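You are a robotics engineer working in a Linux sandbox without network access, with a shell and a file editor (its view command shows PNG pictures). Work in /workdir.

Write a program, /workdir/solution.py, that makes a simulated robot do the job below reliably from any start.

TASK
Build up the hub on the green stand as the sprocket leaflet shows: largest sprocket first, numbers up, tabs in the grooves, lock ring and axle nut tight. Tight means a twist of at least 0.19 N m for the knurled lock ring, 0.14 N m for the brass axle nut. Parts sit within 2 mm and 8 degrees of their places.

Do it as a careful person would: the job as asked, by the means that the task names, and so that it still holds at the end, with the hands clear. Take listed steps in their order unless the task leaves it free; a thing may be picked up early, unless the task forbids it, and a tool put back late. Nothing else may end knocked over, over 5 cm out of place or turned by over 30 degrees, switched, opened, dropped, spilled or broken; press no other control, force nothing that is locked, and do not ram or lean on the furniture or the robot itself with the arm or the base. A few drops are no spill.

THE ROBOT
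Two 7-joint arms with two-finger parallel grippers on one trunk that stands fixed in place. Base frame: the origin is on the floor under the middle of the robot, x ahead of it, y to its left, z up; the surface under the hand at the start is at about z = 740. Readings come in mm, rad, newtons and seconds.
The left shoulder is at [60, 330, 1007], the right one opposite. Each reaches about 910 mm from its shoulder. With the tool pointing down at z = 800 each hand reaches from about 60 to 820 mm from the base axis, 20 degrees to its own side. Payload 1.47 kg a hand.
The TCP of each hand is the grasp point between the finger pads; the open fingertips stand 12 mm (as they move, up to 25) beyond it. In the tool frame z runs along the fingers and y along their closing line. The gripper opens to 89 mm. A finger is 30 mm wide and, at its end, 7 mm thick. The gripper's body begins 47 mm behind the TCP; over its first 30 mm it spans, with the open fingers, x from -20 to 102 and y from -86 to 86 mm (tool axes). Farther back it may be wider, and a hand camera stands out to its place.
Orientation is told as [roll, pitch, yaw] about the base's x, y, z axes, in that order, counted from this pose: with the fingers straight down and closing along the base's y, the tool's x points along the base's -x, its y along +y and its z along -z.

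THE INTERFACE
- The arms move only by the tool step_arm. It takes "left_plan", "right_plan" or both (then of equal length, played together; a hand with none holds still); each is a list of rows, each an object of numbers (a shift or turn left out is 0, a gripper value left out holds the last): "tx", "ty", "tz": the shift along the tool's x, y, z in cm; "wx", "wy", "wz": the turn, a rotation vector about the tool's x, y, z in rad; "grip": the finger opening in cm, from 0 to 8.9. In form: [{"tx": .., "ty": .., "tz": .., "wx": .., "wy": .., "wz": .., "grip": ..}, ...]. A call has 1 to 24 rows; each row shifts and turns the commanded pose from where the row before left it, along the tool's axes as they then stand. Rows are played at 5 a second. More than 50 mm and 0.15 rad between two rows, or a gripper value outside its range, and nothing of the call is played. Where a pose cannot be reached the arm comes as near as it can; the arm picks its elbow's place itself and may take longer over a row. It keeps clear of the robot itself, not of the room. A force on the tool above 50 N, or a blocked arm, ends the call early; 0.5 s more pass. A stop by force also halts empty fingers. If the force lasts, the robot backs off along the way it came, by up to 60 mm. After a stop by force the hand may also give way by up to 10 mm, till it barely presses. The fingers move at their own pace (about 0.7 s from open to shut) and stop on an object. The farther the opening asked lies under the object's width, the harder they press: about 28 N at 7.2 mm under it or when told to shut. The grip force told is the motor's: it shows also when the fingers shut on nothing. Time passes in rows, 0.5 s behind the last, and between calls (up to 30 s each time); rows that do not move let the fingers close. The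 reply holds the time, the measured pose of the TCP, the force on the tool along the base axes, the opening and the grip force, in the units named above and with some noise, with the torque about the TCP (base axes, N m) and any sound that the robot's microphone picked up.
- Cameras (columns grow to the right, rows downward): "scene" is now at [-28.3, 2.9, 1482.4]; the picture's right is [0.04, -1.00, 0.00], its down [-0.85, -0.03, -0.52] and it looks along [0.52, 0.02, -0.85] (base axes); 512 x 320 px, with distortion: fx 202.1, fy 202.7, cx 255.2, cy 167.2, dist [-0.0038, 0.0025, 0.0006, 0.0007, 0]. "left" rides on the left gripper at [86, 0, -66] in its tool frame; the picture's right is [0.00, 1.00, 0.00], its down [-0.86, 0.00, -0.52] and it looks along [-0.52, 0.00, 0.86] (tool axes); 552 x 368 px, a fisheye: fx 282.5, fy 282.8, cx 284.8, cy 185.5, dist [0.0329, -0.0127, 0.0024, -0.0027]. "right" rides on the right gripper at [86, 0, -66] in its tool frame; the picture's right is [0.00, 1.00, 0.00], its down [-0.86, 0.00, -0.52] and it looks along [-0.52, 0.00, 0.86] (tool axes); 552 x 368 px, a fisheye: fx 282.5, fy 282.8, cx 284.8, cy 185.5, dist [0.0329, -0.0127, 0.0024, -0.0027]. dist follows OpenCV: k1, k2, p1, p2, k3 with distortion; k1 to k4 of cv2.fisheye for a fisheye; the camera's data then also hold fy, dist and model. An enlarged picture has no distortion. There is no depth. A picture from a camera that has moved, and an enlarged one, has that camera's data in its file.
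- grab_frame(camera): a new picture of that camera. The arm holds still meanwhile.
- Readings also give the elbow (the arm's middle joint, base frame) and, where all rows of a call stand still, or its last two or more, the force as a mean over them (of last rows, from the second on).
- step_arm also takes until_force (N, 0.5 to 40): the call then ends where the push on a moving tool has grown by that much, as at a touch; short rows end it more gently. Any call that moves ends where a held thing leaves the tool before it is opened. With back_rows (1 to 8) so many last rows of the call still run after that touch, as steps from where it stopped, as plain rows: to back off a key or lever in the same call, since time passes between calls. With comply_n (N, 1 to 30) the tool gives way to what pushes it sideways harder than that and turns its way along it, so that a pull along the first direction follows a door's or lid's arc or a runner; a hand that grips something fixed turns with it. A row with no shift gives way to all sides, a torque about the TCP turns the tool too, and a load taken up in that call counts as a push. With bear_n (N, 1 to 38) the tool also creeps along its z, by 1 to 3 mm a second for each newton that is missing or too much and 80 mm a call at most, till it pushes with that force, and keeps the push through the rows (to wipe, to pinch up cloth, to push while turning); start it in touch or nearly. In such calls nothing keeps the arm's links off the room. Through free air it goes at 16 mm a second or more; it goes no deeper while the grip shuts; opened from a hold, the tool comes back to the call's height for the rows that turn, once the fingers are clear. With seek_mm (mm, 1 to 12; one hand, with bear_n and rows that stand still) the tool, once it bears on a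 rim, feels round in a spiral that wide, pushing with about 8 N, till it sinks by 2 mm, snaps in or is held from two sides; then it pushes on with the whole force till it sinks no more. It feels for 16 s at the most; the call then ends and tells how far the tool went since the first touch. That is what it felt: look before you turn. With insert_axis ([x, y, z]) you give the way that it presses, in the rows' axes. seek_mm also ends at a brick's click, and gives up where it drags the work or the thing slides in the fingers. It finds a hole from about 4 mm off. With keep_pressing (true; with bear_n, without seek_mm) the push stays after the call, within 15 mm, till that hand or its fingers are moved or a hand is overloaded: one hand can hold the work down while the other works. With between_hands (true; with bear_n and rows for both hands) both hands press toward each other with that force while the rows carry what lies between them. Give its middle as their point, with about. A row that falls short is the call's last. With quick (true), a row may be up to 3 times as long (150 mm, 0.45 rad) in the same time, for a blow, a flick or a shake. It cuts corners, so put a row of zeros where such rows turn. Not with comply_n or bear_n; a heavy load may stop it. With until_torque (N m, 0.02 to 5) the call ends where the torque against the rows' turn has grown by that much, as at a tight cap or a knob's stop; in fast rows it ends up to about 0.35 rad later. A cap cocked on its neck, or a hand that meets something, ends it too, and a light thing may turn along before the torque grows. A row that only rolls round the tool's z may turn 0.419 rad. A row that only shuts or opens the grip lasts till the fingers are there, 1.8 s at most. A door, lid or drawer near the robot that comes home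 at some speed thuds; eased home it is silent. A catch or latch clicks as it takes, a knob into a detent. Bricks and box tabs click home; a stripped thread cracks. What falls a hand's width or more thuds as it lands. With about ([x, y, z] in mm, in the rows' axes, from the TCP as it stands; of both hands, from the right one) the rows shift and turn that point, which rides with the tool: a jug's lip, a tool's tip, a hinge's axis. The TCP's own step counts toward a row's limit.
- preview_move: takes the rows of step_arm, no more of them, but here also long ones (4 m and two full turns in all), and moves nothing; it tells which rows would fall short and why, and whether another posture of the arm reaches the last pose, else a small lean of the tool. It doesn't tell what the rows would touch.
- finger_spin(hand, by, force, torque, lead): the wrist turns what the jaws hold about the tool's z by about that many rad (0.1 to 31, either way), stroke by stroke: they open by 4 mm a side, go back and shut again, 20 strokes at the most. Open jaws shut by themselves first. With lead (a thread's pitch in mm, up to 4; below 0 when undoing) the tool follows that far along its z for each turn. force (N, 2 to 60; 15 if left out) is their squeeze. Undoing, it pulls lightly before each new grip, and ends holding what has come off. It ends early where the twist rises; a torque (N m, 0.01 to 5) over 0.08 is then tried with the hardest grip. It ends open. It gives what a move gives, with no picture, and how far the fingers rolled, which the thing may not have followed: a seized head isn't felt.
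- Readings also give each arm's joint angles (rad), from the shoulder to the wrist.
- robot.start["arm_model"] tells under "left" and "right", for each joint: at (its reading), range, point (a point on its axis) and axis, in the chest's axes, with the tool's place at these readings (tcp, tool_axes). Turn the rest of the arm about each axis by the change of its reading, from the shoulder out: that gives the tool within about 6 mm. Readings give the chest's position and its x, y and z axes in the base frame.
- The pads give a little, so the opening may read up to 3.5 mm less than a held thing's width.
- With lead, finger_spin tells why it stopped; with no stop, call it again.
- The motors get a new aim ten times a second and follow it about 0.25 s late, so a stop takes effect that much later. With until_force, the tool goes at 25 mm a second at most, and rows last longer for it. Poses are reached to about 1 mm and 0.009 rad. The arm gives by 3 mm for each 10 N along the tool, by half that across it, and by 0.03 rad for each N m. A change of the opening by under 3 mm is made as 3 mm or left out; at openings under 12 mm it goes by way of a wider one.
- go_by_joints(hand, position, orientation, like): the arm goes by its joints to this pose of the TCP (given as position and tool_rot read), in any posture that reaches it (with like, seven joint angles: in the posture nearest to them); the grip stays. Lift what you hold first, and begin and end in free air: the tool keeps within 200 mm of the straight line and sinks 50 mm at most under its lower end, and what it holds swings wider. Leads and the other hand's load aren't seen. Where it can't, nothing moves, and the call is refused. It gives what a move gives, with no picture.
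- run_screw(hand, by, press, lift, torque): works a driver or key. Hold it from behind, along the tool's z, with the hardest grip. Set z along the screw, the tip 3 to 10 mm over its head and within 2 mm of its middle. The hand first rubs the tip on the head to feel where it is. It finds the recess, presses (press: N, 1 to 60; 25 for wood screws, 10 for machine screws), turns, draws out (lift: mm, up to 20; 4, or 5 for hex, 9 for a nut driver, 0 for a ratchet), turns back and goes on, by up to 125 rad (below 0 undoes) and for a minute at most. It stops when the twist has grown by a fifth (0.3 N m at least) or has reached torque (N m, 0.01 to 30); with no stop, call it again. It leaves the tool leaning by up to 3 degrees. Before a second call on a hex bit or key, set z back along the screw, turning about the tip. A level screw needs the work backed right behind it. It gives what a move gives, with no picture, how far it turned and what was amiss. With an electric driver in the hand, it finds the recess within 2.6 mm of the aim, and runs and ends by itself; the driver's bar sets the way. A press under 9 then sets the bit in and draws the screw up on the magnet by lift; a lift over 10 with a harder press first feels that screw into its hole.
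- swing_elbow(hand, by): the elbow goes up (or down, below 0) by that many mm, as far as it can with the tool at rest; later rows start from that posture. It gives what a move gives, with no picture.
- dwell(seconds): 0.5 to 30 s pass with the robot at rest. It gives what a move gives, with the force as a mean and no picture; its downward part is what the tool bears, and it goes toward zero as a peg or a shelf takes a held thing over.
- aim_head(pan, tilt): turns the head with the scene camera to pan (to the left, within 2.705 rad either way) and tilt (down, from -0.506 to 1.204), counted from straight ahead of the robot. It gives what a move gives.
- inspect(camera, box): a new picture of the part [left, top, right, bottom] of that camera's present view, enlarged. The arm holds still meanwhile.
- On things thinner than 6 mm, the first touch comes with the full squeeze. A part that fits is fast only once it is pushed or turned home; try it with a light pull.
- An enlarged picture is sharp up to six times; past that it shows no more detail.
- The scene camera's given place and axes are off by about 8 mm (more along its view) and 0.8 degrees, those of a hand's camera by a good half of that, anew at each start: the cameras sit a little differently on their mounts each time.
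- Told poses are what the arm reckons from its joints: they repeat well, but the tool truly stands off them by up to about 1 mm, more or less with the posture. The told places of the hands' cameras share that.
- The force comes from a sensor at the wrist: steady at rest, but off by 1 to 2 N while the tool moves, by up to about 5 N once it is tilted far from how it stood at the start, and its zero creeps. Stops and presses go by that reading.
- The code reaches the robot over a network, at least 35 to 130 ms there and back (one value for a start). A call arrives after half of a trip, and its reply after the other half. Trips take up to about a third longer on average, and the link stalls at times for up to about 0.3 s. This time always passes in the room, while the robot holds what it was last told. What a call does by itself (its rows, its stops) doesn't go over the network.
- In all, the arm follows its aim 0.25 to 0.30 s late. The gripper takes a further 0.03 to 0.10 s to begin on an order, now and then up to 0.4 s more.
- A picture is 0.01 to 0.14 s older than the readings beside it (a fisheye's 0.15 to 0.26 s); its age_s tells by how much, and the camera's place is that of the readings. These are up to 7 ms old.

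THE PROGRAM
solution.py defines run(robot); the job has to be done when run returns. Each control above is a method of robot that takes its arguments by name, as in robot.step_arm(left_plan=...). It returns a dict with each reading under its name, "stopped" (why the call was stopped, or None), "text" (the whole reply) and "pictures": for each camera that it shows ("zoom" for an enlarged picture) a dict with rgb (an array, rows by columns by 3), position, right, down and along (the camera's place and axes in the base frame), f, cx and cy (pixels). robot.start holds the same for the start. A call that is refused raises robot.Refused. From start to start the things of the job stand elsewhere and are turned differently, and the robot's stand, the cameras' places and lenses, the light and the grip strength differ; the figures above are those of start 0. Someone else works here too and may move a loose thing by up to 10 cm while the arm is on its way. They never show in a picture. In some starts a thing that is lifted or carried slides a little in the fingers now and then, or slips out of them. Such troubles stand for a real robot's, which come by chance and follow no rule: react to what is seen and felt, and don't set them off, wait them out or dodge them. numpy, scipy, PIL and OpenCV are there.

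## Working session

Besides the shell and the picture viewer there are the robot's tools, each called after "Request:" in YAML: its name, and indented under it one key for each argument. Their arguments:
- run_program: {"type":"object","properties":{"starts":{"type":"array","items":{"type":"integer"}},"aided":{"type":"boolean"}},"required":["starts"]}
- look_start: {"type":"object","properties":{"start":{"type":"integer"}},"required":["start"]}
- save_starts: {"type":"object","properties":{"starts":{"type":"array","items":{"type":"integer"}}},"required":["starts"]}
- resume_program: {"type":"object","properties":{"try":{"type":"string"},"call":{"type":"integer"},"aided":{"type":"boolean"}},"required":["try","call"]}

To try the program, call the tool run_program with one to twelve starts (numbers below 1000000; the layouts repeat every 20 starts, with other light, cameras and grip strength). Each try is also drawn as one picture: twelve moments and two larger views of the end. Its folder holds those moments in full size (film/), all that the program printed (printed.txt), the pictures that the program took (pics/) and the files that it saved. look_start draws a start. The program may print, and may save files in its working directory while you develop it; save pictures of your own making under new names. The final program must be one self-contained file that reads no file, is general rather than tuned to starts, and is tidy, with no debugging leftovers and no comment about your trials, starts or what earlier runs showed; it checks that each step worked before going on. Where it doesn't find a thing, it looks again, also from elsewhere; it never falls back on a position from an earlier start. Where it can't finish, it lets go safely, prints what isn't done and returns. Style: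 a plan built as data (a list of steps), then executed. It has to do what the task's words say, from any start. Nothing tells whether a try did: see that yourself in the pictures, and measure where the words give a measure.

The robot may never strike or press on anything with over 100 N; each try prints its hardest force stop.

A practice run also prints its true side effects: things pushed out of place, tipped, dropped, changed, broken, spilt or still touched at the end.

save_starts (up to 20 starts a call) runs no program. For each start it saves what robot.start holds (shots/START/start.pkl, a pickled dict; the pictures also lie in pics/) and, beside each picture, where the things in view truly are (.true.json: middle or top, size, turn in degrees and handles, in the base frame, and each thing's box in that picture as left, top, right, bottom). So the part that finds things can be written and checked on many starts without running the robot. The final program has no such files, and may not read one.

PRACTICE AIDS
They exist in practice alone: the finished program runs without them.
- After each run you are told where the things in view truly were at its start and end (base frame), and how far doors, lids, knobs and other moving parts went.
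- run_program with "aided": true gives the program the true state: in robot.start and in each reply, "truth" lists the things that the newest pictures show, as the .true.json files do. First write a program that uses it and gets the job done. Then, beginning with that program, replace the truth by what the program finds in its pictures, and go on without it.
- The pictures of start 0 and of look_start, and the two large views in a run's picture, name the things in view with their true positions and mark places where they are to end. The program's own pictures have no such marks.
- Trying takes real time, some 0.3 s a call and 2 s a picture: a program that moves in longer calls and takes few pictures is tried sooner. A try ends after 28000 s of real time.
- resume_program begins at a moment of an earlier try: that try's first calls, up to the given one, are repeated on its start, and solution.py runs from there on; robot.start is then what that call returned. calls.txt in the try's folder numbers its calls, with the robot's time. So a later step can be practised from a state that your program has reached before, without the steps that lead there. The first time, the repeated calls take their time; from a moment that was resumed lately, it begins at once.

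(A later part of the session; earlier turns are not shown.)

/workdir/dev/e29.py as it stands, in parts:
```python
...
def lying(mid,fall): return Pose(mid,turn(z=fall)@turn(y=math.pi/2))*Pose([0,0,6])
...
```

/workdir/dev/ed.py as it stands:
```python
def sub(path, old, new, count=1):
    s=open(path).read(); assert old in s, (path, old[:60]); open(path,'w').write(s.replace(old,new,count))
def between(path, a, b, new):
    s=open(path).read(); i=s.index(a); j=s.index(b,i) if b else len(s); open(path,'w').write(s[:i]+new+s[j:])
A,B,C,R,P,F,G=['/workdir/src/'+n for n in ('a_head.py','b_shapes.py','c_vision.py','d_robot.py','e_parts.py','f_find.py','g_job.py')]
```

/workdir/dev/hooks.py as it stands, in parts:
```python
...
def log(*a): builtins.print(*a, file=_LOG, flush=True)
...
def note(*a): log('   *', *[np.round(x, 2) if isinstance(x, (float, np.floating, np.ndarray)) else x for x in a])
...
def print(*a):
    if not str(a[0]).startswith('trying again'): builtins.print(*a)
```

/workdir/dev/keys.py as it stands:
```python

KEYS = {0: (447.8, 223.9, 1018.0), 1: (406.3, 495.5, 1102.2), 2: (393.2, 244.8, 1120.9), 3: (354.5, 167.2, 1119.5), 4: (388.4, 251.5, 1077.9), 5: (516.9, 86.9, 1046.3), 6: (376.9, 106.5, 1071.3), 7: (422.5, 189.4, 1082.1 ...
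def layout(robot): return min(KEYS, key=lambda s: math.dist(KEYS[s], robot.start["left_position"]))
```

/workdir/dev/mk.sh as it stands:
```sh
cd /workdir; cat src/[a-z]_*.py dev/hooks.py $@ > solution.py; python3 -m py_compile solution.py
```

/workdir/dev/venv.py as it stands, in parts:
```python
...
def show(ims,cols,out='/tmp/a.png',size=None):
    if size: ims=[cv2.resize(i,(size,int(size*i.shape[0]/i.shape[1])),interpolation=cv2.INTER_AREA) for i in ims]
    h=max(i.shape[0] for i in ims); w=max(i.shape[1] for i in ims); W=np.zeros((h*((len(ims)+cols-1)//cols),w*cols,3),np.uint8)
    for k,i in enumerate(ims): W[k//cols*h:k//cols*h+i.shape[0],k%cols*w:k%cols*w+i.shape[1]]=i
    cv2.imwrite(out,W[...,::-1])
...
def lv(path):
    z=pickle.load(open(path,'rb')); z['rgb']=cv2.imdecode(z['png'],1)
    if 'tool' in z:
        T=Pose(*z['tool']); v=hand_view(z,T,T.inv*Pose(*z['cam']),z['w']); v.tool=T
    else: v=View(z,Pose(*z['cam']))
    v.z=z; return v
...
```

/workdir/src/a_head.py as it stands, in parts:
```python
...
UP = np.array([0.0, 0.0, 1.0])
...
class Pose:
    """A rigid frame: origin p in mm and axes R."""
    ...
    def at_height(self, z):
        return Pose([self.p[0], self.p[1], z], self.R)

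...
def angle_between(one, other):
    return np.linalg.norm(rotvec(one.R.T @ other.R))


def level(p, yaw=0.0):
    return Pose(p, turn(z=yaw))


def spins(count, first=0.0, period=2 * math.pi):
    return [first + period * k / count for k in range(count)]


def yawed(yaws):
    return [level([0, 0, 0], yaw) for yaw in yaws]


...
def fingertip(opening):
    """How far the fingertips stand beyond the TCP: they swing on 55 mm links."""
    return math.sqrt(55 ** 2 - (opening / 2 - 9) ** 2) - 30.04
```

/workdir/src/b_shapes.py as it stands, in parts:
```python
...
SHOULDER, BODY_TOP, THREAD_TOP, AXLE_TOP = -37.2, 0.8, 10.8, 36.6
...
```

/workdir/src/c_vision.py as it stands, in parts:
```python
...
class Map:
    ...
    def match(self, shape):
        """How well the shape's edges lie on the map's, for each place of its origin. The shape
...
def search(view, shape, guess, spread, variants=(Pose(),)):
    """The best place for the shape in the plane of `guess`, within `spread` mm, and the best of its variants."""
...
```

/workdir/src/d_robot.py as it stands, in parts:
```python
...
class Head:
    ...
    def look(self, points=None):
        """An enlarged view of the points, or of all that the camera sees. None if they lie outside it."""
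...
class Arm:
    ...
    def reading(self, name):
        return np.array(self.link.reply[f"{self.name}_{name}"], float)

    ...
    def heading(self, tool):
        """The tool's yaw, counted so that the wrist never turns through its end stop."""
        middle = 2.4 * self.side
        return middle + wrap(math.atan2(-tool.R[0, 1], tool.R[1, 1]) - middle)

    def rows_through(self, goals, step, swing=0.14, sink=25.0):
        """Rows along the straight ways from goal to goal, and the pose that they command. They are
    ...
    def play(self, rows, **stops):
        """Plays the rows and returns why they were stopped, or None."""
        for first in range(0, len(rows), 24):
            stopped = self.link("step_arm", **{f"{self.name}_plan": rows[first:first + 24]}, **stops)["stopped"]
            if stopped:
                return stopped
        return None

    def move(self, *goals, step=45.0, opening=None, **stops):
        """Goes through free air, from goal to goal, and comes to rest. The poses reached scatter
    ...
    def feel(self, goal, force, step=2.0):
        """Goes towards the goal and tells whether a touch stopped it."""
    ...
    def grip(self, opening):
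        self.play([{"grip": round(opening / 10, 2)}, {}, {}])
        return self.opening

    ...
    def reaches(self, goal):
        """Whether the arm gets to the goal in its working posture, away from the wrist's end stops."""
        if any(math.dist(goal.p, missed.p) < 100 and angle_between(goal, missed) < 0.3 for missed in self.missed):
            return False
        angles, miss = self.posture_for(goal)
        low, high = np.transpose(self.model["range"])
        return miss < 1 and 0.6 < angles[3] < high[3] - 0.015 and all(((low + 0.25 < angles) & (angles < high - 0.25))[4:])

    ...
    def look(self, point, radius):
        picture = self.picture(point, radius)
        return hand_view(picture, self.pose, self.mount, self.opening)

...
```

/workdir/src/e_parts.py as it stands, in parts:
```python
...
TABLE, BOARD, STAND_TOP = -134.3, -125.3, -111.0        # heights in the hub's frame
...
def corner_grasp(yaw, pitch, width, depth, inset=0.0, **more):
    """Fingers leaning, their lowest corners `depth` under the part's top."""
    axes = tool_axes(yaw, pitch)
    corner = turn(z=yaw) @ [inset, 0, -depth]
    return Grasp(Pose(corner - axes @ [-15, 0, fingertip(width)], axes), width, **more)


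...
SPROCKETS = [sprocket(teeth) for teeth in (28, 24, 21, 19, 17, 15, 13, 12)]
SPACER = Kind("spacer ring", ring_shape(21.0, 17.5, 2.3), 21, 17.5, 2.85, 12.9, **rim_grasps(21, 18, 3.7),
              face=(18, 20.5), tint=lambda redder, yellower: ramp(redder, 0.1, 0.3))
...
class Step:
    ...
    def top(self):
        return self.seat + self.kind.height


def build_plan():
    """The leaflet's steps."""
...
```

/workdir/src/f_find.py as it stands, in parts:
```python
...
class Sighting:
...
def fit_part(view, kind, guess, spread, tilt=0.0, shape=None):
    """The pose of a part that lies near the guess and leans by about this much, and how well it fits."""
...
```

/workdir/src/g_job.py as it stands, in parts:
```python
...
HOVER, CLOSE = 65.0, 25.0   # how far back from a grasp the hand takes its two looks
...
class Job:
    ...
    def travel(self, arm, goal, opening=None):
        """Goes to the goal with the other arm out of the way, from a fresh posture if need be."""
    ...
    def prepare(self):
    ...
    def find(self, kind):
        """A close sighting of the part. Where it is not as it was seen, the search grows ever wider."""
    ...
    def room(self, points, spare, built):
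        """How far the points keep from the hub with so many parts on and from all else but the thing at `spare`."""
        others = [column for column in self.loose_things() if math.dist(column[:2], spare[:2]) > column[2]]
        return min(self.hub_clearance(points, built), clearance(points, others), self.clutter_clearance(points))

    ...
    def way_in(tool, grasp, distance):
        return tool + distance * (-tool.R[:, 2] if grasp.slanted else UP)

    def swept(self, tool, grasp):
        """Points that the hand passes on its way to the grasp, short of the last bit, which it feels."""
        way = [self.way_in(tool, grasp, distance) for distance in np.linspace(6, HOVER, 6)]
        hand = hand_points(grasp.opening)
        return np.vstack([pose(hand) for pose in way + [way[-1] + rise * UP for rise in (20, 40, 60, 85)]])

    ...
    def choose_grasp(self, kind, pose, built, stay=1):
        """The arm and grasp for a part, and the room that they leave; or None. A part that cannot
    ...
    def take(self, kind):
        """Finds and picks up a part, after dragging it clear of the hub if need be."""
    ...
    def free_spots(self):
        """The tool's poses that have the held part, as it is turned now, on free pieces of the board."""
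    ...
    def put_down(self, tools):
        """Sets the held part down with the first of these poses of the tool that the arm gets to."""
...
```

View /tmp/a.png

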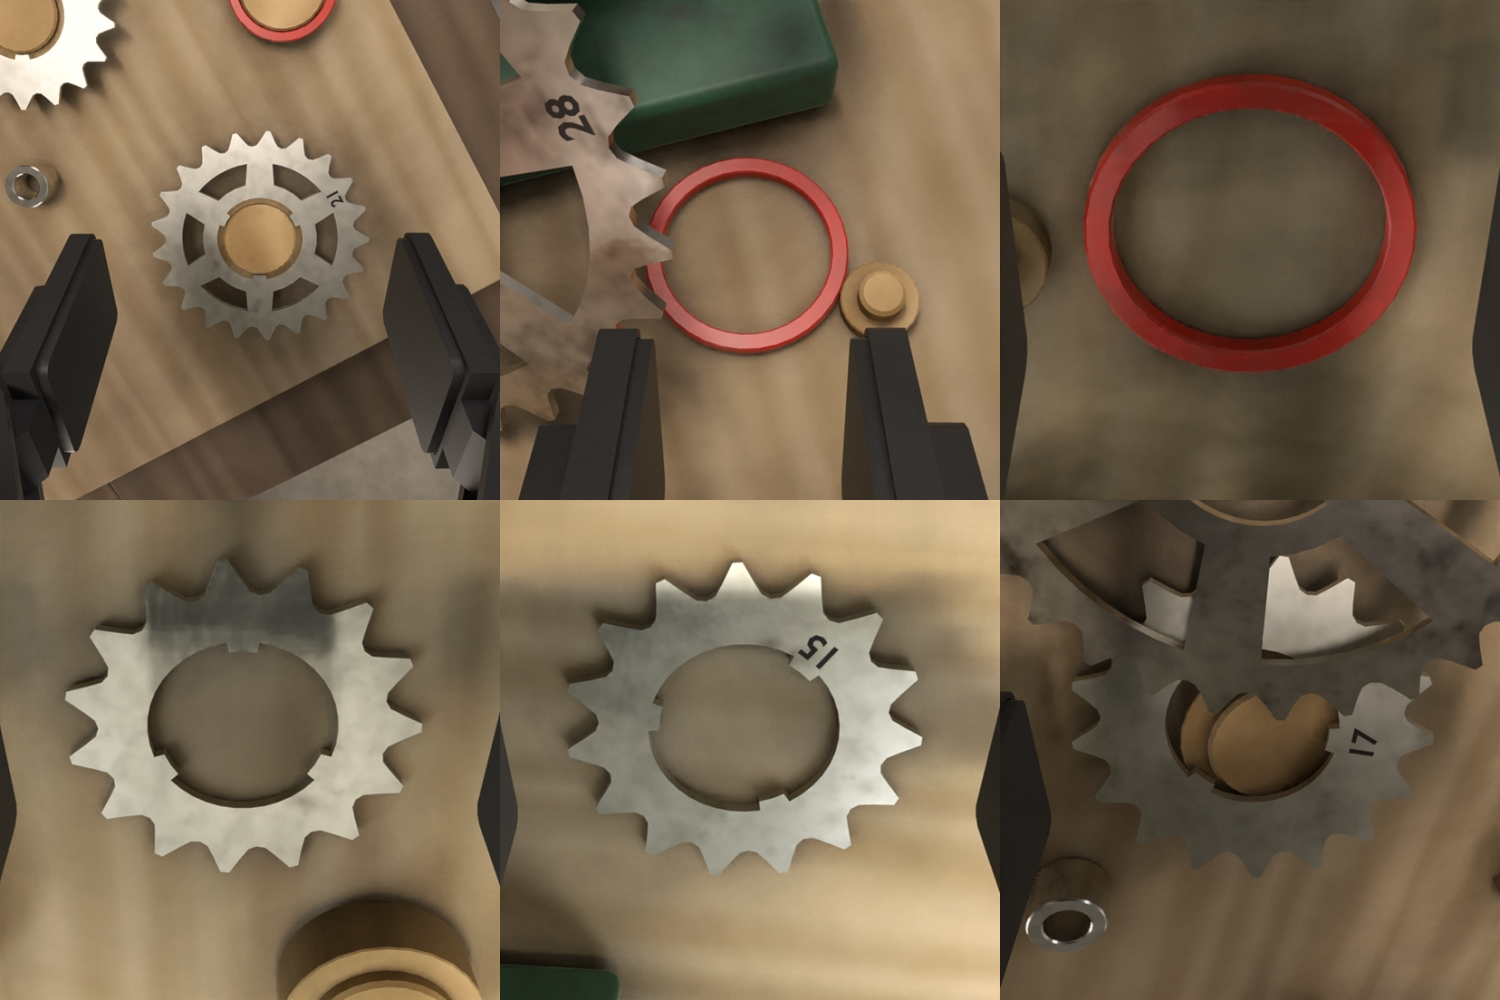

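```bash
cd /workdir && awk '/=====/{on=($0~"5 15")} on' runs/040_start5/log.txt | grep -B2 -A2 "closed" | cut -c1-210 | sed -E 's/  +/ /g' | sed -n 7,36p; grep '\*' runs/040_start5/log.txt | awk '/=====/{exit} 1' | grep -v "T \|sprocket\|guard" | cut -c1-150 | tail -9
```

```text
#508 t=943.5 step r n=8 {'until_force': 3} p[510.5, -186.2, 770.9] r[-0.002, 0.222, -1.604] F[0.0, 0.0, 1.1] T[-0.05, -0.03, 0.01] w=70.8 gf=0.0 q7=-1.749 
#509 t=946.0 step r n=3 p[512.9, -185.7, 776.6] r[0.006, 0.22, -1.6] F[0.5, 0.4, 2.3] T[-0.13, 0.04, 0.02] w=54.0 gf=0.2 q7=-1.737 STOP 2 (right): the held thing left the tool; the commanded pose is now the me
 * closed 0.08 -10.59 [0.5 0.4 2.3]
 * TROUBLE the fingers did not close on the 15-tooth sprocket as they should
#510 t=947.2 step r n=3 p[512.8, -185.5, 774.6] r[0.002, 0.218, -1.6] F[-0.2, -0.1, 1.7] T[-0.04, 0.01, 0.01] w=61.6 gf=0.3 q7=-1.738 
--
#527 t=984.7 step r n=8 {'until_force': 3} p[512.1, -189.6, 771.0] r[-0.004, 0.218, -1.723] F[-0.1, 0.1, 1.1] T[-0.07, -0.01, 0.01] w=70.3 gf=0.1 q7=-1.635 
#528 t=986.2 step r n=3 p[513.8, -189.1, 775.6] r[0.003, 0.222, -1.721] F[-0.1, -0.3, 2.1] T[-0.08, 0.04, 0.02] w=56.8 gf=0.2 q7=-1.632 STOP 3 (right): the held thing left the tool; the commanded pose is now t
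 * closed 1.05 -7.79 [-0.1 -0.3 2.1]
 * TROUBLE the fingers did not close on the 15-tooth sprocket as they should
#529 t=987.6 step r n=3 p[513.7, -189.1, 775.5] r[0.003, 0.222, -1.721] F[-0.2, 0.2, 0.8] T[-0.08, -0.02, 0.0] w=64.7 gf=0.0 q7=-1.634 
--
#548 t=1032.9 step r n=7 {'until_force': 3} p[502.1, -199.3, 770.4] r[0.0, 0.223, -0.464] F[-0.3, 0.2, 1.6] T[-0.07, -0.06, 0.02] w=70.8 gf=0.1 q7=-2.704 
#549 t=1034.5 step r n=3 p[502.8, -199.9, 772.1] r[0.0, 0.213, -0.466] F[-0.4, -0.2, 5.1] T[-0.1, -0.08, 0.02] w=64.7 gf=26.9 q7=-2.697 
 * closed 0.67 0.11 [-0.4 -0.2 5.1]
#550 t=1036.1 step r n=5 {'until_force': 12} p[501.8, -200.0, 779.9] r[0.002, 0.215, -0.466] F[0.1, 0.2, 0.4] T[-0.07, 0.0, 0.0] w=64.7 gf=27.0 q7=-2.688 
#551 t=1037.6 step r n=4 p[501.3, -200.1, 835.8] r[0.002, 0.215, -0.466] F[-0.2, 0.1, 0.5] T[-0.05, -0.05, 0.0] w=64.7 gf=27.4 q7=-2.628 
--
#567 t=1068.1 step r n=7 {'until_force': 3} p[542.2, -156.9, 770.8] r[0.0, 0.221, -0.943] F[-0.5, -0.1, 1.4] T[-0.06, -0.05, 0.01] w=70.8 gf=0.1 q7=-2.227 STOP 7 (right): F 
#568 t=1070.3 step r n=3 p[544.0, -156.8, 775.4] r[0.004, 0.209, -0.942] F[0.5, -1.4, 8.1] T[-0.28, 0.06, 0.06] w=56.8 gf=1.5 q7=-2.213 
 * closed 1.1 -7.79 [ 0.5 -1.4 8.1]
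 * TROUBLE the fingers did not close on the 15-tooth sprocket as they should
#569 t=1072.3 step r n=3 p[544.4, -156.5, 776.3] r[0.0, 0.208, -0.943] F[-0.2, 0.3, 0.9] T[-0.1, -0.04, 0.01] w=64.4 gf=0.0 q7=-2.208 
--
#583 t=1104.9 step r n=8 {'until_force': 3} p[557.6, -165.2, 770.6] r[0.0, 0.218, -3.058] F[-0.8, -0.1, 2.5] T[-0.03, 0.07, 0.03] w=70.3 gf=0.1 q7=0.253 
#584 t=1106.4 step r n=3 p[558.2, -163.4, 772.2] r[0.0, 0.218, -3.056] F[-1.2, 0.5, 5.2] T[-0.08, 0.13, -0.01] w=64.7 gf=26.8 q7=0.255 
 * closed 0.34 0.11 [-1.2 0.5 5.2]
#585 t=1108.0 step r n=5 {'until_force': 12} p[557.7, -164.8, 780.0] r[0.0, 0.218, -3.058] F[0.0, 0.3, 1.0] T[-0.06, 0.04, 0.0] w=64.7 gf=27.6 q7=0.257 
#586 t=1109.4 step r n=4 p[558.4, -164.7, 835.4] r[0.0, 0.218, -3.058] F[0.0, 0.2, 1.1] T[-0.06, 0.05, 0.0] w=64.7 gf=27.0 q7=0.272 
   * hub [434.95 -90.25 874.69] 0.0 head error [ 2.05  1.25 -0.  ] [(array([434.54, -89.89, 874.68]), 0.001), (array([434.95, -90.25, 874.69]), 0.002)
   * sleeve 0.80[87. 43.] 0.49[83. 42.] 0.25[ 48. -47.]
   * lock ring 0.73[ -22. -339.]
   * axle nut 0.70[-105. -353.] 0.39[-57.  98.] 0.34[87. 43.]
   * spacer ring 0.80[-134.  218.] 0.85[-127.  149.] 0.87[-127.   80.] 0.87[-125.  -83.] 0.88[-118. -150.] 0.90[-115. -218.] 0.90[-102. -286.]
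   * look sleeve [521.21 -46.75 760.56] 0.0 0.0 0.88
```

```bash
cd /workdir && grep -h "EXP" runs/03[5-7]_start*/log.txt | sed -E 's/  +/ /g; s/\[ /[/g' | cut -c4-120 | head -60; python3 - <<'EOF'
import re,glob
for f in sorted(glob.glob('/workdir/runs/039_start*/log.txt')):
    out=[]; z=None
    for l in open(f):
        if '* again' in l:
            n=[float(x) for x in re.findall(r'-?\d+\.\d*',l)]; z,t=n[2],n[4]
        if '=====' in l: name=l.split()[3]
        if '* closed' in l and z and z<755 and t<0.06:
            n=[float(x) for x in re.findall(r'-?\d+\.\d*',l)]; out.append(f'{name[:2]}({n[0]:.1f},{n[1]:.0f},{n[4]:.0f})')
    print(' '.join(out))
EOF
```

```text
EXP 0 [0.3] [0. 0. -0.2 1.9 3.7 2.1 -0.9 0.1] None
EXP 2 [0.3] [1.01 5.6 0.4 3.41 3.2 0.9 -0.2 0.1 ] None
EXP 0 [0.3] [0.16 0.5 -0.2 0.16 0.4 0.3 -0.2 0. ] None
EXP 2 [0.3] [-2.4 0.9 0.3 -0.7 3.4 1. -0.2 0.1] None
EXP 5 [0.3] [-3.15 4.4 -0.5 -0.35 6.1 11.1 -0.5 0.8 ] stopped in row 2 (right hand): the held thing left the tool;
EXP 2 [-2.8, 0.3] [-1.39 1.8 0.3 -0.49 3.3 1.2 -0.5 0.2 ] None
EXP 2 [2] [-1.63 1.5 -0.5 0.07 5.3 16.1 -0.5 16.2 ] None
EXP 5 [2] [-3.27 6.2 -0.5 -0.67 9.3 16. -0.5 15.9 ] None
EXP 7 [8] [-3.29 9.1 -0.5 -0.89 13.5 26.6 -0.5 26.5 ] None
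EXP 9 [2] [-2.47 14.2 -0.5 -0.97 18.6 15.7 -0.5 15.1 ] None
EXP 0.78 0 [8] [-1.93 0.8 -7.16 1.1 5.3 0.2 -7.66 0.1 ] 9.98 0.0 0.1 None
EXP 0.78 0 [2] [-2.25 0.5 -2.36 1. 0.8 0.1 -2.36 0. ] 10.0 0.0 0.18 None
EXP 0.55 0 [8] [-2.12 0.4 -8.26 3.8 1.4 0.5 -8.26 0. ] 9.39 0.01 0.14 None
EXP 0.55 0 [2] [-2.48 0.2 -5.56 3.1 5.2 3.1 -2.36 0. ] 9.34 0.0 0.15 None
EXP 0.35 0 [8] [-2.29 0.4 0.34 1.1 2.4 27.3 0.34 27.4 ] 9.43 0.01 0.86 None
EXP 0.35 0 [2] [-2.25 2.5 0.34 1.78 8.4 17.4 0.34 17.8 ] 7.7 0.0 0.84 None
EXP 0.55 2 [8] [-1.96 5.1 -5.56 2.19 12.6 4.1 -8.26 0.1 ] 10.03 0.0 0.21 stopped in row 1 (left hand): the held thing
EXP 0 7 [2] [-2.7 14.4 -1.86 2.8 3.3 0.3 -1.86 0.1 ] 9.36 0.0 0.15 None
EXP 0.78 0 [8] [-1.67 0.6 -2.9 2.5 4.7 17.7 -2.9 17.6 ] 7.05 0.01 0.87 None
EXP 0.78 0 [2] [-1.73 2.4 8. 0.17 2.5 0.9 -2.2 0.2 ] 7.86 0.01 0.22 stopped in row 1 (left hand): the held thing left
EXP 0.55 0 [8] [-0.83 -0.1 -2.9 2.69 5.5 18.8 -7.8 0. ] 4.19 0.03 0.36 stopped in row 4 (left hand): the held thing l
EXP 0.55 0 [2] [-1.98 0.3 -2.9 2.49 1. 4.8 -2.9 4.4 ] 8.28 0.0 0.89 None
EXP 0.35 0 [8] [-2.36 0.2 0.4 1.73 10.3 27.5 0.4 27.3 ] 7.7 0.0 0.9 None
EXP 0.35 0 [2] [-1.56 0.8 -0.9 3.42 4.6 1.8 -1.5 0. ] 10.09 0.01 0.11 None
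EXP 0.55 2 [8] [-1.82 4.4 -1.2 2.92 11.3 24. -7.8 0. ] 8.58 0.0 0.12 stopped in row 4 (left hand): the held thing lef
EXP 0 7 [2] [-1.69 17. 2.4 1.5 22.7 11.9 -1.2 0.6 ] 10.12 0.0 0.17 stopped in row 6 (left hand): the held thing left 
EXP 12 0.1 0 [-1.88 0.6 0.34 1.19 3.4 27.4 0.34 27.4 ] 9.41 0.0 0.81 None
EXP 12 0.18 0 [-2.14 0.7 0.34 1.2 4.5 27.1 0.34 27.1 ] 8.96 0.01 0.82 None
EXP 12 0.26 0 [-2.3 1.7 0.34 1.88 2.9 22.9 0.34 22.7 ] 8.14 0.01 0.86 None
EXP 12 0.34 0 [-2.3 1.9 0.34 1.64 6.7 28. 0.34 27.1 ] 8.46 0.01 0.89 None
EXP 12 0.42 0 [-1.9 0.5 -7.16 3.2 6.6 1.5 -7.96 0.1 ] 9.67 0.01 0.23 None
EXP 12 0.1 0 [-2.19 2.9 -7.96 4.52 2.2 0.1 -7.96 0. ] 10.04 0.02 0.16 None
EXP 12 0.18 0 [-1.75 0.4 0.34 1. 5.2 27.3 0.34 27.7 ] 10.07 0.0 0.84 None
EXP 12 0.26 0 [-1.79 3. 0.34 2.04 10.1 27.7 0.34 27. ] 8.33 0.01 0.86 None
EXP 12 0.34 0 [-2.41 0.4 0.34 1.1 3.4 27.2 0.34 27.7 ] 8.48 0.0 0.85 None
EXP 12 0.42 0 [-2.21 2.9 -7.96 4.89 0.3 0. -7.96 0. ] 9.81 0.01 0.24 None
EXP 12 0.18 3 [-2.23 0.6 -7.66 3.69 1.9 0. -7.66 0.1 ] 8.83 0.0 0.18 None
EXP 12 0.26 3 [-3.01 0.6 -7.16 3.6 8.3 3. -8.76 0.1 ] 8.95 0.01 0.22 None
EXP 12 0.34 3 [-0.97 0.9 -8.26 4.1 2.7 0. -8.26 0. ] 9.89 0.0 0.25 None
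EXP 12 0.26 -3 [-1.82 0.6 -7.16 3.2 15.5 4.9 -7.66 0. ] 8.6 0.02 0.27 stopped in row 1 (left hand): the held thing le
EXP 19 0.1 0 [-1.99 0.1 0.22 0.14 0.2 27.6 0.22 27.4 ] 11.59 0.21 0.89 None
EXP 19 0.18 0 [-1.82 0. 0.22 0.2 0.4 27. 0.22 27.8 ] 11.3 0.21 0.9 None
EXP 19 0.26 0 [-1.36 -0.3 0.22 0.54 0. 28.1 0.22 27.3 ] 10.4 0.2 0.89 None
EXP 19 0.34 0 [-1.8 0.3 0.22 0.17 0.3 27.7 0.22 27.2 ] 11.41 0.21 0.86 None
EXP 19 0.42 0 [-1.91 0.1 -8.18 3.07 2.3 0. -8.18 0. ] 9.1 0.21 0.21 None
EXP 19 0.1 0 [-1.47 -0.1 0.22 0.55 0.1 27. 0.22 27.9 ] 10.0 0.14 0.9 None
EXP 19 0.18 0 [-2.24 0.1 0.22 -0.05 0.4 27.7 0.22 27.8 ] 11.85 0.14 0.91 None
EXP 19 0.26 0 [-2.07 0.2 0.22 0.21 0.5 27.5 0.22 27.5 ] 11.14 0.14 0.9 None
EXP 19 0.34 0 [-2.48 0.5 0.22 1.01 3.2 27.3 0.22 27.8 ] 9.85 0.13 0.85 None
EXP 19 0.42 0 [-1.86 0.2 0.22 0.27 1. 26.9 0.22 27.8 ] 11.03 0.14 0.82 None
EXP 19 0.18 3 [-1.22 0.2 0.22 0.74 3.2 27.6 0.22 27.3 ] 10.03 0.13 0.9 None
EXP 19 0.26 3 [-2.19 0.3 0.22 0.45 0.6 27.8 0.22 27.7 ] 10.52 0.14 0.89 None
EXP 19 0.34 3 [-1.24 0.2 0.22 0.85 2.9 27.7 0.22 27.4 ] 10.27 0.13 0.86 None
EXP 19 0.26 -3 [-1.24 0.3 0.22 0.45 0.2 27.4 0.22 27.5 ] 10.98 0.14 0.89 None
EXP 15 0.1 0 [-2.35 0.1 -2.19 0.43 0.6 16.5 -2.19 16.2 ] 10.88 0.25 0.86 None
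EXP 15 0.18 0 [-2.13 0.3 0.11 0.49 0.5 27.5 0.11 27.4 ] 11.89 0.31 0.88 None
EXP 15 0.26 0 [-2.14 -0.1 0.61 0.16 0. 27.6 0.61 27.8 ] 11.21 0.31 0.87 None
EXP 15 0.34 0 [-2.15 0.1 0.11 0.21 0.1 27.4 0.11 27.2 ] 11.73 0.31 0.88 None
EXP 15 0.42 0 [-2.39 0.1 0.11 -0.06 0.4 26.9 0.11 27.1 ] 12.11 0.31 0.83 None
EXP 15 0.1 0 [-1.96 0.1 -1.29 0.4 0.1 20.9 -1.29 21.5 ] 11.64 0.31 0.89 None
sp(1.5,-0,2) sp(0.9,0,3) 15(14.7,-8,1) 15(15.3,-8,2) 15(15.2,-8,2) 15(15.3,-8,1) 15(15.3,-8,2) 15(15.1,-8,2) 12(14.5,-8,2) 12(15.0,-8,1) 12(14.8,-7,2)
15(13.3,-8,2) 15(9.6,-8,2) 15(10.0,-7,4) 15(13.8,-8,2) 15(13.4,-8,2) sp(1.0,-0,4)
sp(5.2,-9,1) sp(2.1,-1,1) 12(1.6,0,4) sl(-0.3,-0,-0) sl(-0.6,-0,-1)
```

```bash
cd /workdir && cat > /tmp/v.py <<'EOF'
exec(open('dev/venv.py').read())
def after(run,pat,k=0):
    n=0; hits=[]
    for l in open(f'runs/{run}/log.txt'):
        m=re.match(r'# ?(\d+)',l)
        if m: n=int(m[1])
        if re.search(pat,l): hits.append(n)
    return hits[k]
a=after('040_start2','DROP'); b=after('040_start2',r'\* round')
fs=[f for f in sorted(glob.glob('runs/040_start2/v*.pkl')) if a<int(f[-7:-4])<=b+1]
print(fs)
show([lv(f).rgb for f in fs[-5:]],3,size=450)
EOF
python3 /tmp/v.py
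```

```text
['runs/040_start2/v101.pkl', 'runs/040_start2/v104.pkl', 'runs/040_start2/v107.pkl', 'runs/040_start2/v110.pkl', 'runs/040_start2/v113.pkl', 'runs/040_start2/v116.pkl', 'runs/040_start2/v121.pkl']
```

View /tmp/a.png

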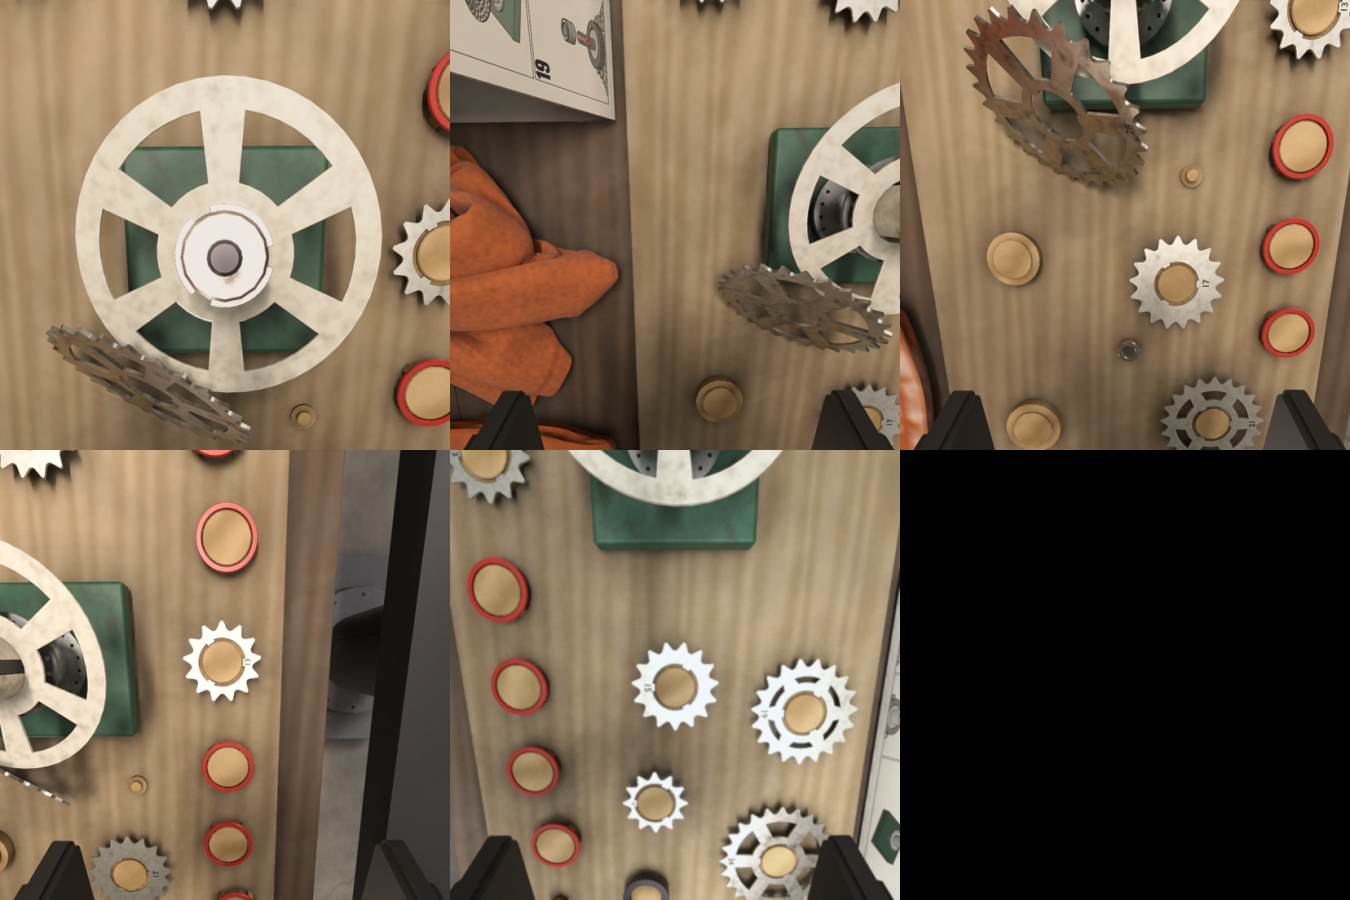

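```bash
cd /workdir && cat > dev/t12.py <<'EOF'

def subplan(kinds):
    full, plan, height = build_plan(), [], SHOULDER
    for kind in kinds:
        step = [s for s in full if s.kind is kind][0]; full.remove(step)
        plan.append(step)
    return plan + full

def lay(job, x, y):
    hold = job.hold; lying = hold.arm.aim * hold.part
    goal = level(job.bench([x, y, BOARD + hold.kind.height]), lying.yaw)
    job.put_down([goal * turn_ * hold.part.inv for turn_ in yawed([0, 1, -1, 2, -2, 3]) if hold.arm.reaches(goal * turn_ * hold.part.inv)])

def run(robot):
    K = {k.corners: k for k in SPROCKETS}; L = layout(robot); t0 = _time.time()
    kinds = [K[15], K[19]] if L % 2 else [K[13], SPACER]
    job = Job(robot, subplan(kinds)); job.prepare()
    rng = np.random.default_rng(L)
    for kind, spot in zip(kinds, [(20, -310), (0, -150)] if L % 2 else [(20, -310), (20, 115)]):
        job.take(kind); lay(job, *spot)
        base = list(kind.low_grasps); w = base[0].width; n = len(base)
        s = job.find(kind); pose = s.pose
        for rep in range(3):
          for pitch in (0.14, 0.22, 0.32):
            for extra in (0, 2.5, 5):
                if _time.time() - t0 > 30 * 60: return
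                kind.low_grasps[:] = [corner_grasp(yaw, pitch, w, 4) for yaw in spins(n, math.pi / 2 + math.pi / n)]
                arm = job.working
                grasp = min(kind.low_grasps, key=lambda g: abs(arm.side * arm.heading(pose * g.tool) - 1.2 - 0.35 * rep))
                job.travel(arm, job.way_in(pose * grasp.tool, grasp, CLOSE), opening=grasp.opening)
                v = arm.look(pose.p, kind.radius + 16)
                pose, sup = fit_part(v, kind, level(pose.p, pose.yaw).at_height(s.pose.p[2]), 12); pose = level(pose.p, pose.yaw)
                if sup < 0.5 or abs(pose.p[2] - s.pose.p[2]) > 3:
                    note('LOST', sup, pose.p); job.sightings.insert(0, Sighting(kind, pose, 1.0)); s = job.find(kind); pose = s.pose; continue
                grasp = min(kind.low_grasps, key=lambda g: angle_between(pose * g.tool, arm.aim))
                arm.move(job.way_in(pose * grasp.tool, grasp, 8))
                arm.feel(pose * grasp.tool + -2 * UP, 2.5, step=1.5); top = arm.aim
                if extra: rows, arm.aim = arm.rows_through([top + -extra * UP], 2); arm.play(rows + [{}, {}])
                z0 = arm.pose.p[2]
                out = [arm.pose([-15, 0, fingertip(arm.opening)])[2] - pose.p[2], arm.reading("wrist_force")[2]]
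                arm.grip(grasp.width - 8)
                out += [arm.opening - grasp.width, arm.pose.p[2] - z0, arm.reading("wrist_force")[2]]
                arm.aim = Pose(arm.pose.p, top.R)
                rows, arm.aim = arm.rows_through([top + 12 * UP], 4); st = arm.play(rows + [{}] * 4)
                out += [arm.opening - grasp.width, float(arm.reading("finger_force"))]
                note('EXP', kind.name[:2], pitch, extra, 'OK' if out[-1] > 12 else 'NO', np.array(out))
                arm.aim = Pose(arm.pose.p, top.R)
                arm.feel(top + 1.5 * UP, 3); arm.grip(grasp.opening); arm.aim = Pose(arm.pose.p, top.R)
        kind.low_grasps[:] = base; arm.move(arm.aim + 60 * UP)
EOF
sh dev/mk.sh dev/keys.py dev/t12.py
```

```text
(no output)
```

Request:
run_program:
  starts: [5,4]
  aided: true

```text
start 5: the program ran to its end; ended at 1021 s after 642 calls; force stops 0; side effects: none; picture: runs/041_start5/film.png
truly, at the start (base frame, mm): spoke guard middle [518.0, 220.0, 762.0], turned -90.0 degrees; twenty-eight-tooth sprocket middle [522.0, 70.0, 762.0], turned -90.0 degrees; spacer ring middle [302.0, 131.0, 760.0], turned -90.0 degrees; twenty-four-tooth sprocket middle [525.0, -390.0, 762.0], turned -90.0 degrees; spacer ring middle [308.0, 61.0, 760.0], turned -90.0 degrees; twenty-one-tooth sprocket middle [360.0, 215.0, 762.0], turned -90.0 degrees; spacer ring middle [308.0, -9.0, 760.0], turned -90.0 degrees; nineteen-tooth sprocket middle [535.0, -260.0, 762.0], turned -90.0 degrees; spacer ring middle [308.0, -173.0, 760.0], turned -90.0 degrees; seventeen-tooth sprocket middle [395.0, 89.0, 762.0], turned -90.0 degrees; spacer ring middle [315.0, -241.0, 760.0], turned -90.0 degrees; fifteen-tooth sprocket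 middle [435.0, -241.0, 762.0], turned -90.0 degrees; spacer ring middle [318.0, -309.0, 760.0], turned -90.0 degrees; thirteen-tooth sprocket middle [312.0, -91.0, 762.0], turned -90.0 degrees; spacer ring middle [330.0, -377.0, 760.0], turned -90.0 degrees; twelve-tooth sprocket middle [418.0, -336.0, 762.0], turned -90.0 degrees
truly, at the end (base frame, mm): spoke guard middle [518.0, 220.0, 762.0], turned -90.0 degrees; twenty-eight-tooth sprocket middle [522.0, 70.0, 762.0], turned -90.0 degrees; spacer ring middle [302.0, 131.0, 760.0], turned -90.0 degrees; twenty-four-tooth sprocket middle [524.0, -390.0, 762.0], turned -90.0 degrees; spacer ring middle [308.0, 61.0, 760.0], turned -90.0 degrees; twenty-one-tooth sprocket middle [360.0, 215.0, 762.0], turned -90.0 degrees; spacer ring middle [308.0, -9.0, 760.0], turned -90.0 degrees; nineteen-tooth sprocket middle [435.0, -240.0, 762.0], turned -88.0 degrees; spacer ring middle [308.0, -173.0, 760.0], turned -90.0 degrees; seventeen-tooth sprocket middle [395.0, 89.0, 762.0], turned -90.0 degrees; spacer ring middle [315.0, -241.0, 760.0], turned -90.0 degrees; fifteen-tooth sprocket middle [454.0, -403.0, 758.0], turned -90.0 degrees; spacer ring middle [318.0, -309.0, 760.0], turned -90.0 degrees; thirteen-tooth sprocket middle [312.0, -91.0, 762.0], turned -90.0 degrees; spacer ring middle [330.0, -377.0, 760.0], turned -90.0 degrees; twelve-tooth sprocket middle [418.0, -336.0, 762.0], turned -90.0 degrees

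start 4: the program crashed; ended at 71 s after 53 calls; force stops 0; side effects: cs is still touched; picture: runs/041_start4/film.png
truly, at the start (base frame, mm): spoke guard middle [618.0, 370.0, 762.0], turned -90.0 degrees; twenty-eight-tooth sprocket middle [622.0, 220.0, 762.0], turned -90.0 degrees; spacer ring middle [402.0, 282.0, 760.0], turned -90.0 degrees; twenty-four-tooth sprocket middle [625.0, -240.0, 762.0], turned -90.0 degrees; spacer ring middle [408.0, 212.0, 760.0], turned -90.0 degrees; twenty-one-tooth sprocket middle [460.0, 365.0, 762.0], turned -90.0 degrees; spacer ring middle [408.0, 142.0, 760.0], turned -90.0 degrees; nineteen-tooth sprocket middle [635.0, -110.0, 762.0], turned -90.0 degrees; spacer ring middle [408.0, -22.0, 760.0], turned -90.0 degrees; seventeen-tooth sprocket middle [495.0, 239.0, 762.0], turned -90.0 degrees; spacer ring middle [415.0, -90.0, 760.0], turned -90.0 degrees; fifteen-tooth sprocket middle [535.0, -91.0, 762.0], turned -90.0 degrees; spacer ring middle [418.0, -158.0, 760.0], turned -90.0 degrees; thirteen-tooth sprocket middle [412.0, 59.0, 762.0], turned -90.0 degrees; spacer ring middle [430.0, -226.0, 760.0], turned -90.0 degrees; twelve-tooth sprocket middle [518.0, -186.0, 762.0], turned -90.0 degrees
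truly, at the end (base frame, mm): spoke guard middle [618.0, 370.0, 762.0], turned -90.0 degrees; twenty-eight-tooth sprocket middle [622.0, 220.0, 762.0], turned -90.0 degrees; spacer ring middle [402.0, 282.0, 760.0], turned -90.0 degrees; twenty-four-tooth sprocket middle [625.0, -240.0, 762.0], turned -90.0 degrees; spacer ring middle [408.0, 212.0, 760.0], turned -90.0 degrees; twenty-one-tooth sprocket middle [460.0, 365.0, 762.0], turned -90.0 degrees; spacer ring middle [408.0, 142.0, 760.0], turned -90.0 degrees; nineteen-tooth sprocket middle [635.0, -110.0, 762.0], turned -90.0 degrees; spacer ring middle [408.0, -22.0, 760.0], turned -90.0 degrees; seventeen-tooth sprocket middle [495.0, 239.0, 762.0], turned -90.0 degrees; spacer ring middle [415.0, -90.0, 760.0], turned -90.0 degrees; fifteen-tooth sprocket middle [535.0, -91.0, 762.0], turned -90.0 degrees; spacer ring middle [418.0, -158.0, 760.0], turned -90.0 degrees; thirteen-tooth sprocket middle [411.0, 60.0, 828.0], turned -90.0 degrees; spacer ring middle [430.0, -226.0, 760.0], turned -90.0 degrees; twelve-tooth sprocket middle [518.0, -186.0, 762.0], turned -90.0 degrees
Traceback (most recent call last):
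  File "solution.py", line 1875, in run
    job.take(kind); lay(job, *spot)
                    ~~~^^^^^^^^^^^^
  File "solution.py", line 1867, in lay
    job.put_down([goal * turn_ * hold.part.inv for turn_ in yawed([0, 1, -1, 2, -2, 3]) if hold.arm.reaches(goal * turn_ * hold.part.inv)])
    ~~~~~~~~~~~~^^^^^^^^^^^^^^^^^^^^^^^^^^^^^^^^^^^^^^^^^^^^^^^^^^^^^^^^^^^^^^^^^^^^^^^^^^^^^^^^^^^^^^^^^^^^^^^^^^^^^^^^^^^^^^^^^^^^^^^^^^^
  File "solution.py", line 1493, in put_down
    raise Trouble(f"there is no free place for the {hold.kind.name}")
<run_path>.Trouble: there is no free place for the 13-tooth sprocket
```

```bash
cd /workdir; grep -h "EXP\|LOST" runs/041_start5/log.txt | sed -E 's/  +/ /g; s/\[ /[/g' | cut -c4-80 | awk '{print $2,$5}' | sort | uniq -c
python3 - <<'EOF'
exec(open('/workdir/dev/ed.py').read())
T='/workdir/dev/t12.py'
between(T,'def lay(job','def run(robot)','''def lay(job):
    job.hold.kind.__dict__['radius'] += 14
    spots = list(zip(range(5), job.free_spots()))
    job.hold.kind.__dict__['radius'] -= 14
    job.put_down([t for _, t in spots] or job.free_spots())

''')
sub(T,'''    for kind, spot in zip(kinds, [(20, -310), (0, -150)] if L % 2 else [(20, -310), (20, 115)]):
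        job.take(kind); lay(job, *spot)
''','''    for kind in kinds:
        job.take(kind); lay(job)
''')
sub(T,"        s = job.find(kind); pose = s.pose\n        for rep","        s = job.find(kind); pose = s.pose; note('LAID', pose.p - job.hub.p, pose.tilt)\n        if pose.tilt > 0.06 or pose.p[2] > 756: continue\n        for rep")
sub(T,"[K[15], K[19]] if L % 2 else [K[13], SPACER]","[K[15], K[12]] if L % 2 else [K[13], SPACER]")
EOF
sh dev/mk.sh dev/keys.py dev/t12.py; cat > /tmp/f.py <<'EOF'
exec(open('dev/venv.py').read())
import json
t=json.load(open(glob.glob('/workdir/shots/5/pics/*scene*.true.json')[0])); t=t if isinstance(t,list) else t['things']
hub=np.array([435,-90]); R=[61.5,59,24,51,24,45,24,41,24,37,24,33,24,29,24,27]
C=[(*(np.array(x['middle'][:2])-hub),r) for x,r in zip(t,R)]+[(-22,-339,21),(-105,-353,10),(-57,98,10)]
best=[]
for x in range(-140,120,5):
  for y in range(-350,351,5):
    d=min(math.hypot(x-a,y-b)-r for a,b,r in C)
    if math.hypot(x,y)>125: best.append((round(d),x,y))
out=[]
for b in sorted(best,reverse=True):
    if all(math.dist(b[1:],o[1:])>50 for o in out): out.append(b)
    if len(out)>7: break
print(out)
EOF
python3 /tmp/f.py
```

```text
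      1 0.25 758.73]
      1 0.27 758.71]
      1 0.27 759.49]
      1 0.27 760.45]
      1 0.28 758.08]
      1 0.28 758.24]
      1 0.28 758.36]
      1 0.28 758.64]
      1 0.28 758.72]
      1 0.28 759.15]
      1 0.28 760.44]
      1 0.28 760.65]
      1 0.29 758.18]
      1 0.29 758.85]
      1 0.29 759.12]
      1 0.29 760.57]
      1 0.3 758.63]
      1 0.3 759.3
      1 0.3 759.81]
      1 0.3 760.38]
      1 0.3 761.67]
      1 0.31 759.15]
      1 0.31 759.29]
      1 0.31 759.46]
      1 0.32 761.52]
      1 0.33 759.12]
      1 0.33 760.75]
     27 19 OKTraceback (most recent call last):
  File "/tmp/f.py", line 5, in <module>
    C=[(*(np.array(x['middle'][:2])-hub),r) for x,r in zip(t,R)]+[(-22,-339,21),(-105,-353,10),(-57,98,10)]
                   ~^^^^^^^^^^
KeyError: 'middle'
```

```bash
cd /workdir && python3 - <<'EOF'
exec(open('/workdir/dev/ed.py').read())
T='/workdir/dev/t12.py'
between(T,'def lay(job','def run(robot)','''def lay(job, x, y):
    hold = job.hold; lying = hold.arm.aim * hold.part
    goal = level(job.bench([x, y, BOARD + hold.kind.height]), lying.yaw)
    tools = [goal * turn_ * hold.part.inv for turn_ in yawed([0, .5, -.5, 1, -1, 2, -2, 3])]
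    job.put_down([t for t in tools if hold.arm.reaches(t) and job.room(job.swept(t, hold.grasp), [0, 0], 0) > 2])

''')
sub(T,'''    for kind in kinds:
        job.take(kind); lay(job)
''','''    for kind, spot in zip(kinds, [(112, -45), (15, 106)]):
        job.take(kind); lay(job, *spot)
''')
sub(T,"[K[15], K[12]] if L % 2 else [K[13], SPACER]","[K[15], K[13]] if L % 2 else [K[12], SPACER]")
sub(T,"30 * 60","20 * 60")
sub(T,"                arm = job.working\n                grasp = min(kind.low_grasps, key=lambda g: abs(arm.side * arm.heading(pose * g.tool) - 1.2 - 0.35 * rep))\n","""                if rep + extra == 0 and pitch == 0.14: arm, grasp, _ = job.choose_grasp(kind, pose, 0); first = arm.heading(pose * grasp.tool)
                grasp = min(kind.low_grasps, key=lambda g: abs(arm.heading(pose * g.tool) - first))
""")
sub(T,"                    note('LOST', sup, pose.p); job.sightings.insert(0, Sighting(kind, pose, 1.0)); s = job.find(kind); pose = s.pose; continue","""                    note('LOST', sup, pose.p); job.sightings.insert(0, Sighting(kind, pose, 1.0)); s = job.find(kind); pose = s.pose
                    if pose.tilt > 0.06: return
                    continue""")
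EOF
sh dev/mk.sh dev/keys.py dev/t12.py; grep -h "head error" runs/*_start[23]/log.txt | cut -c1-40 | tail -3
```

```text
   * hub [435.44   8.58 874.01] 0.0 head
   * hub [435.33   8.72 874.12] 0.0 head
   * hub [435.23  10.31 874.87] -0.0 hea
```

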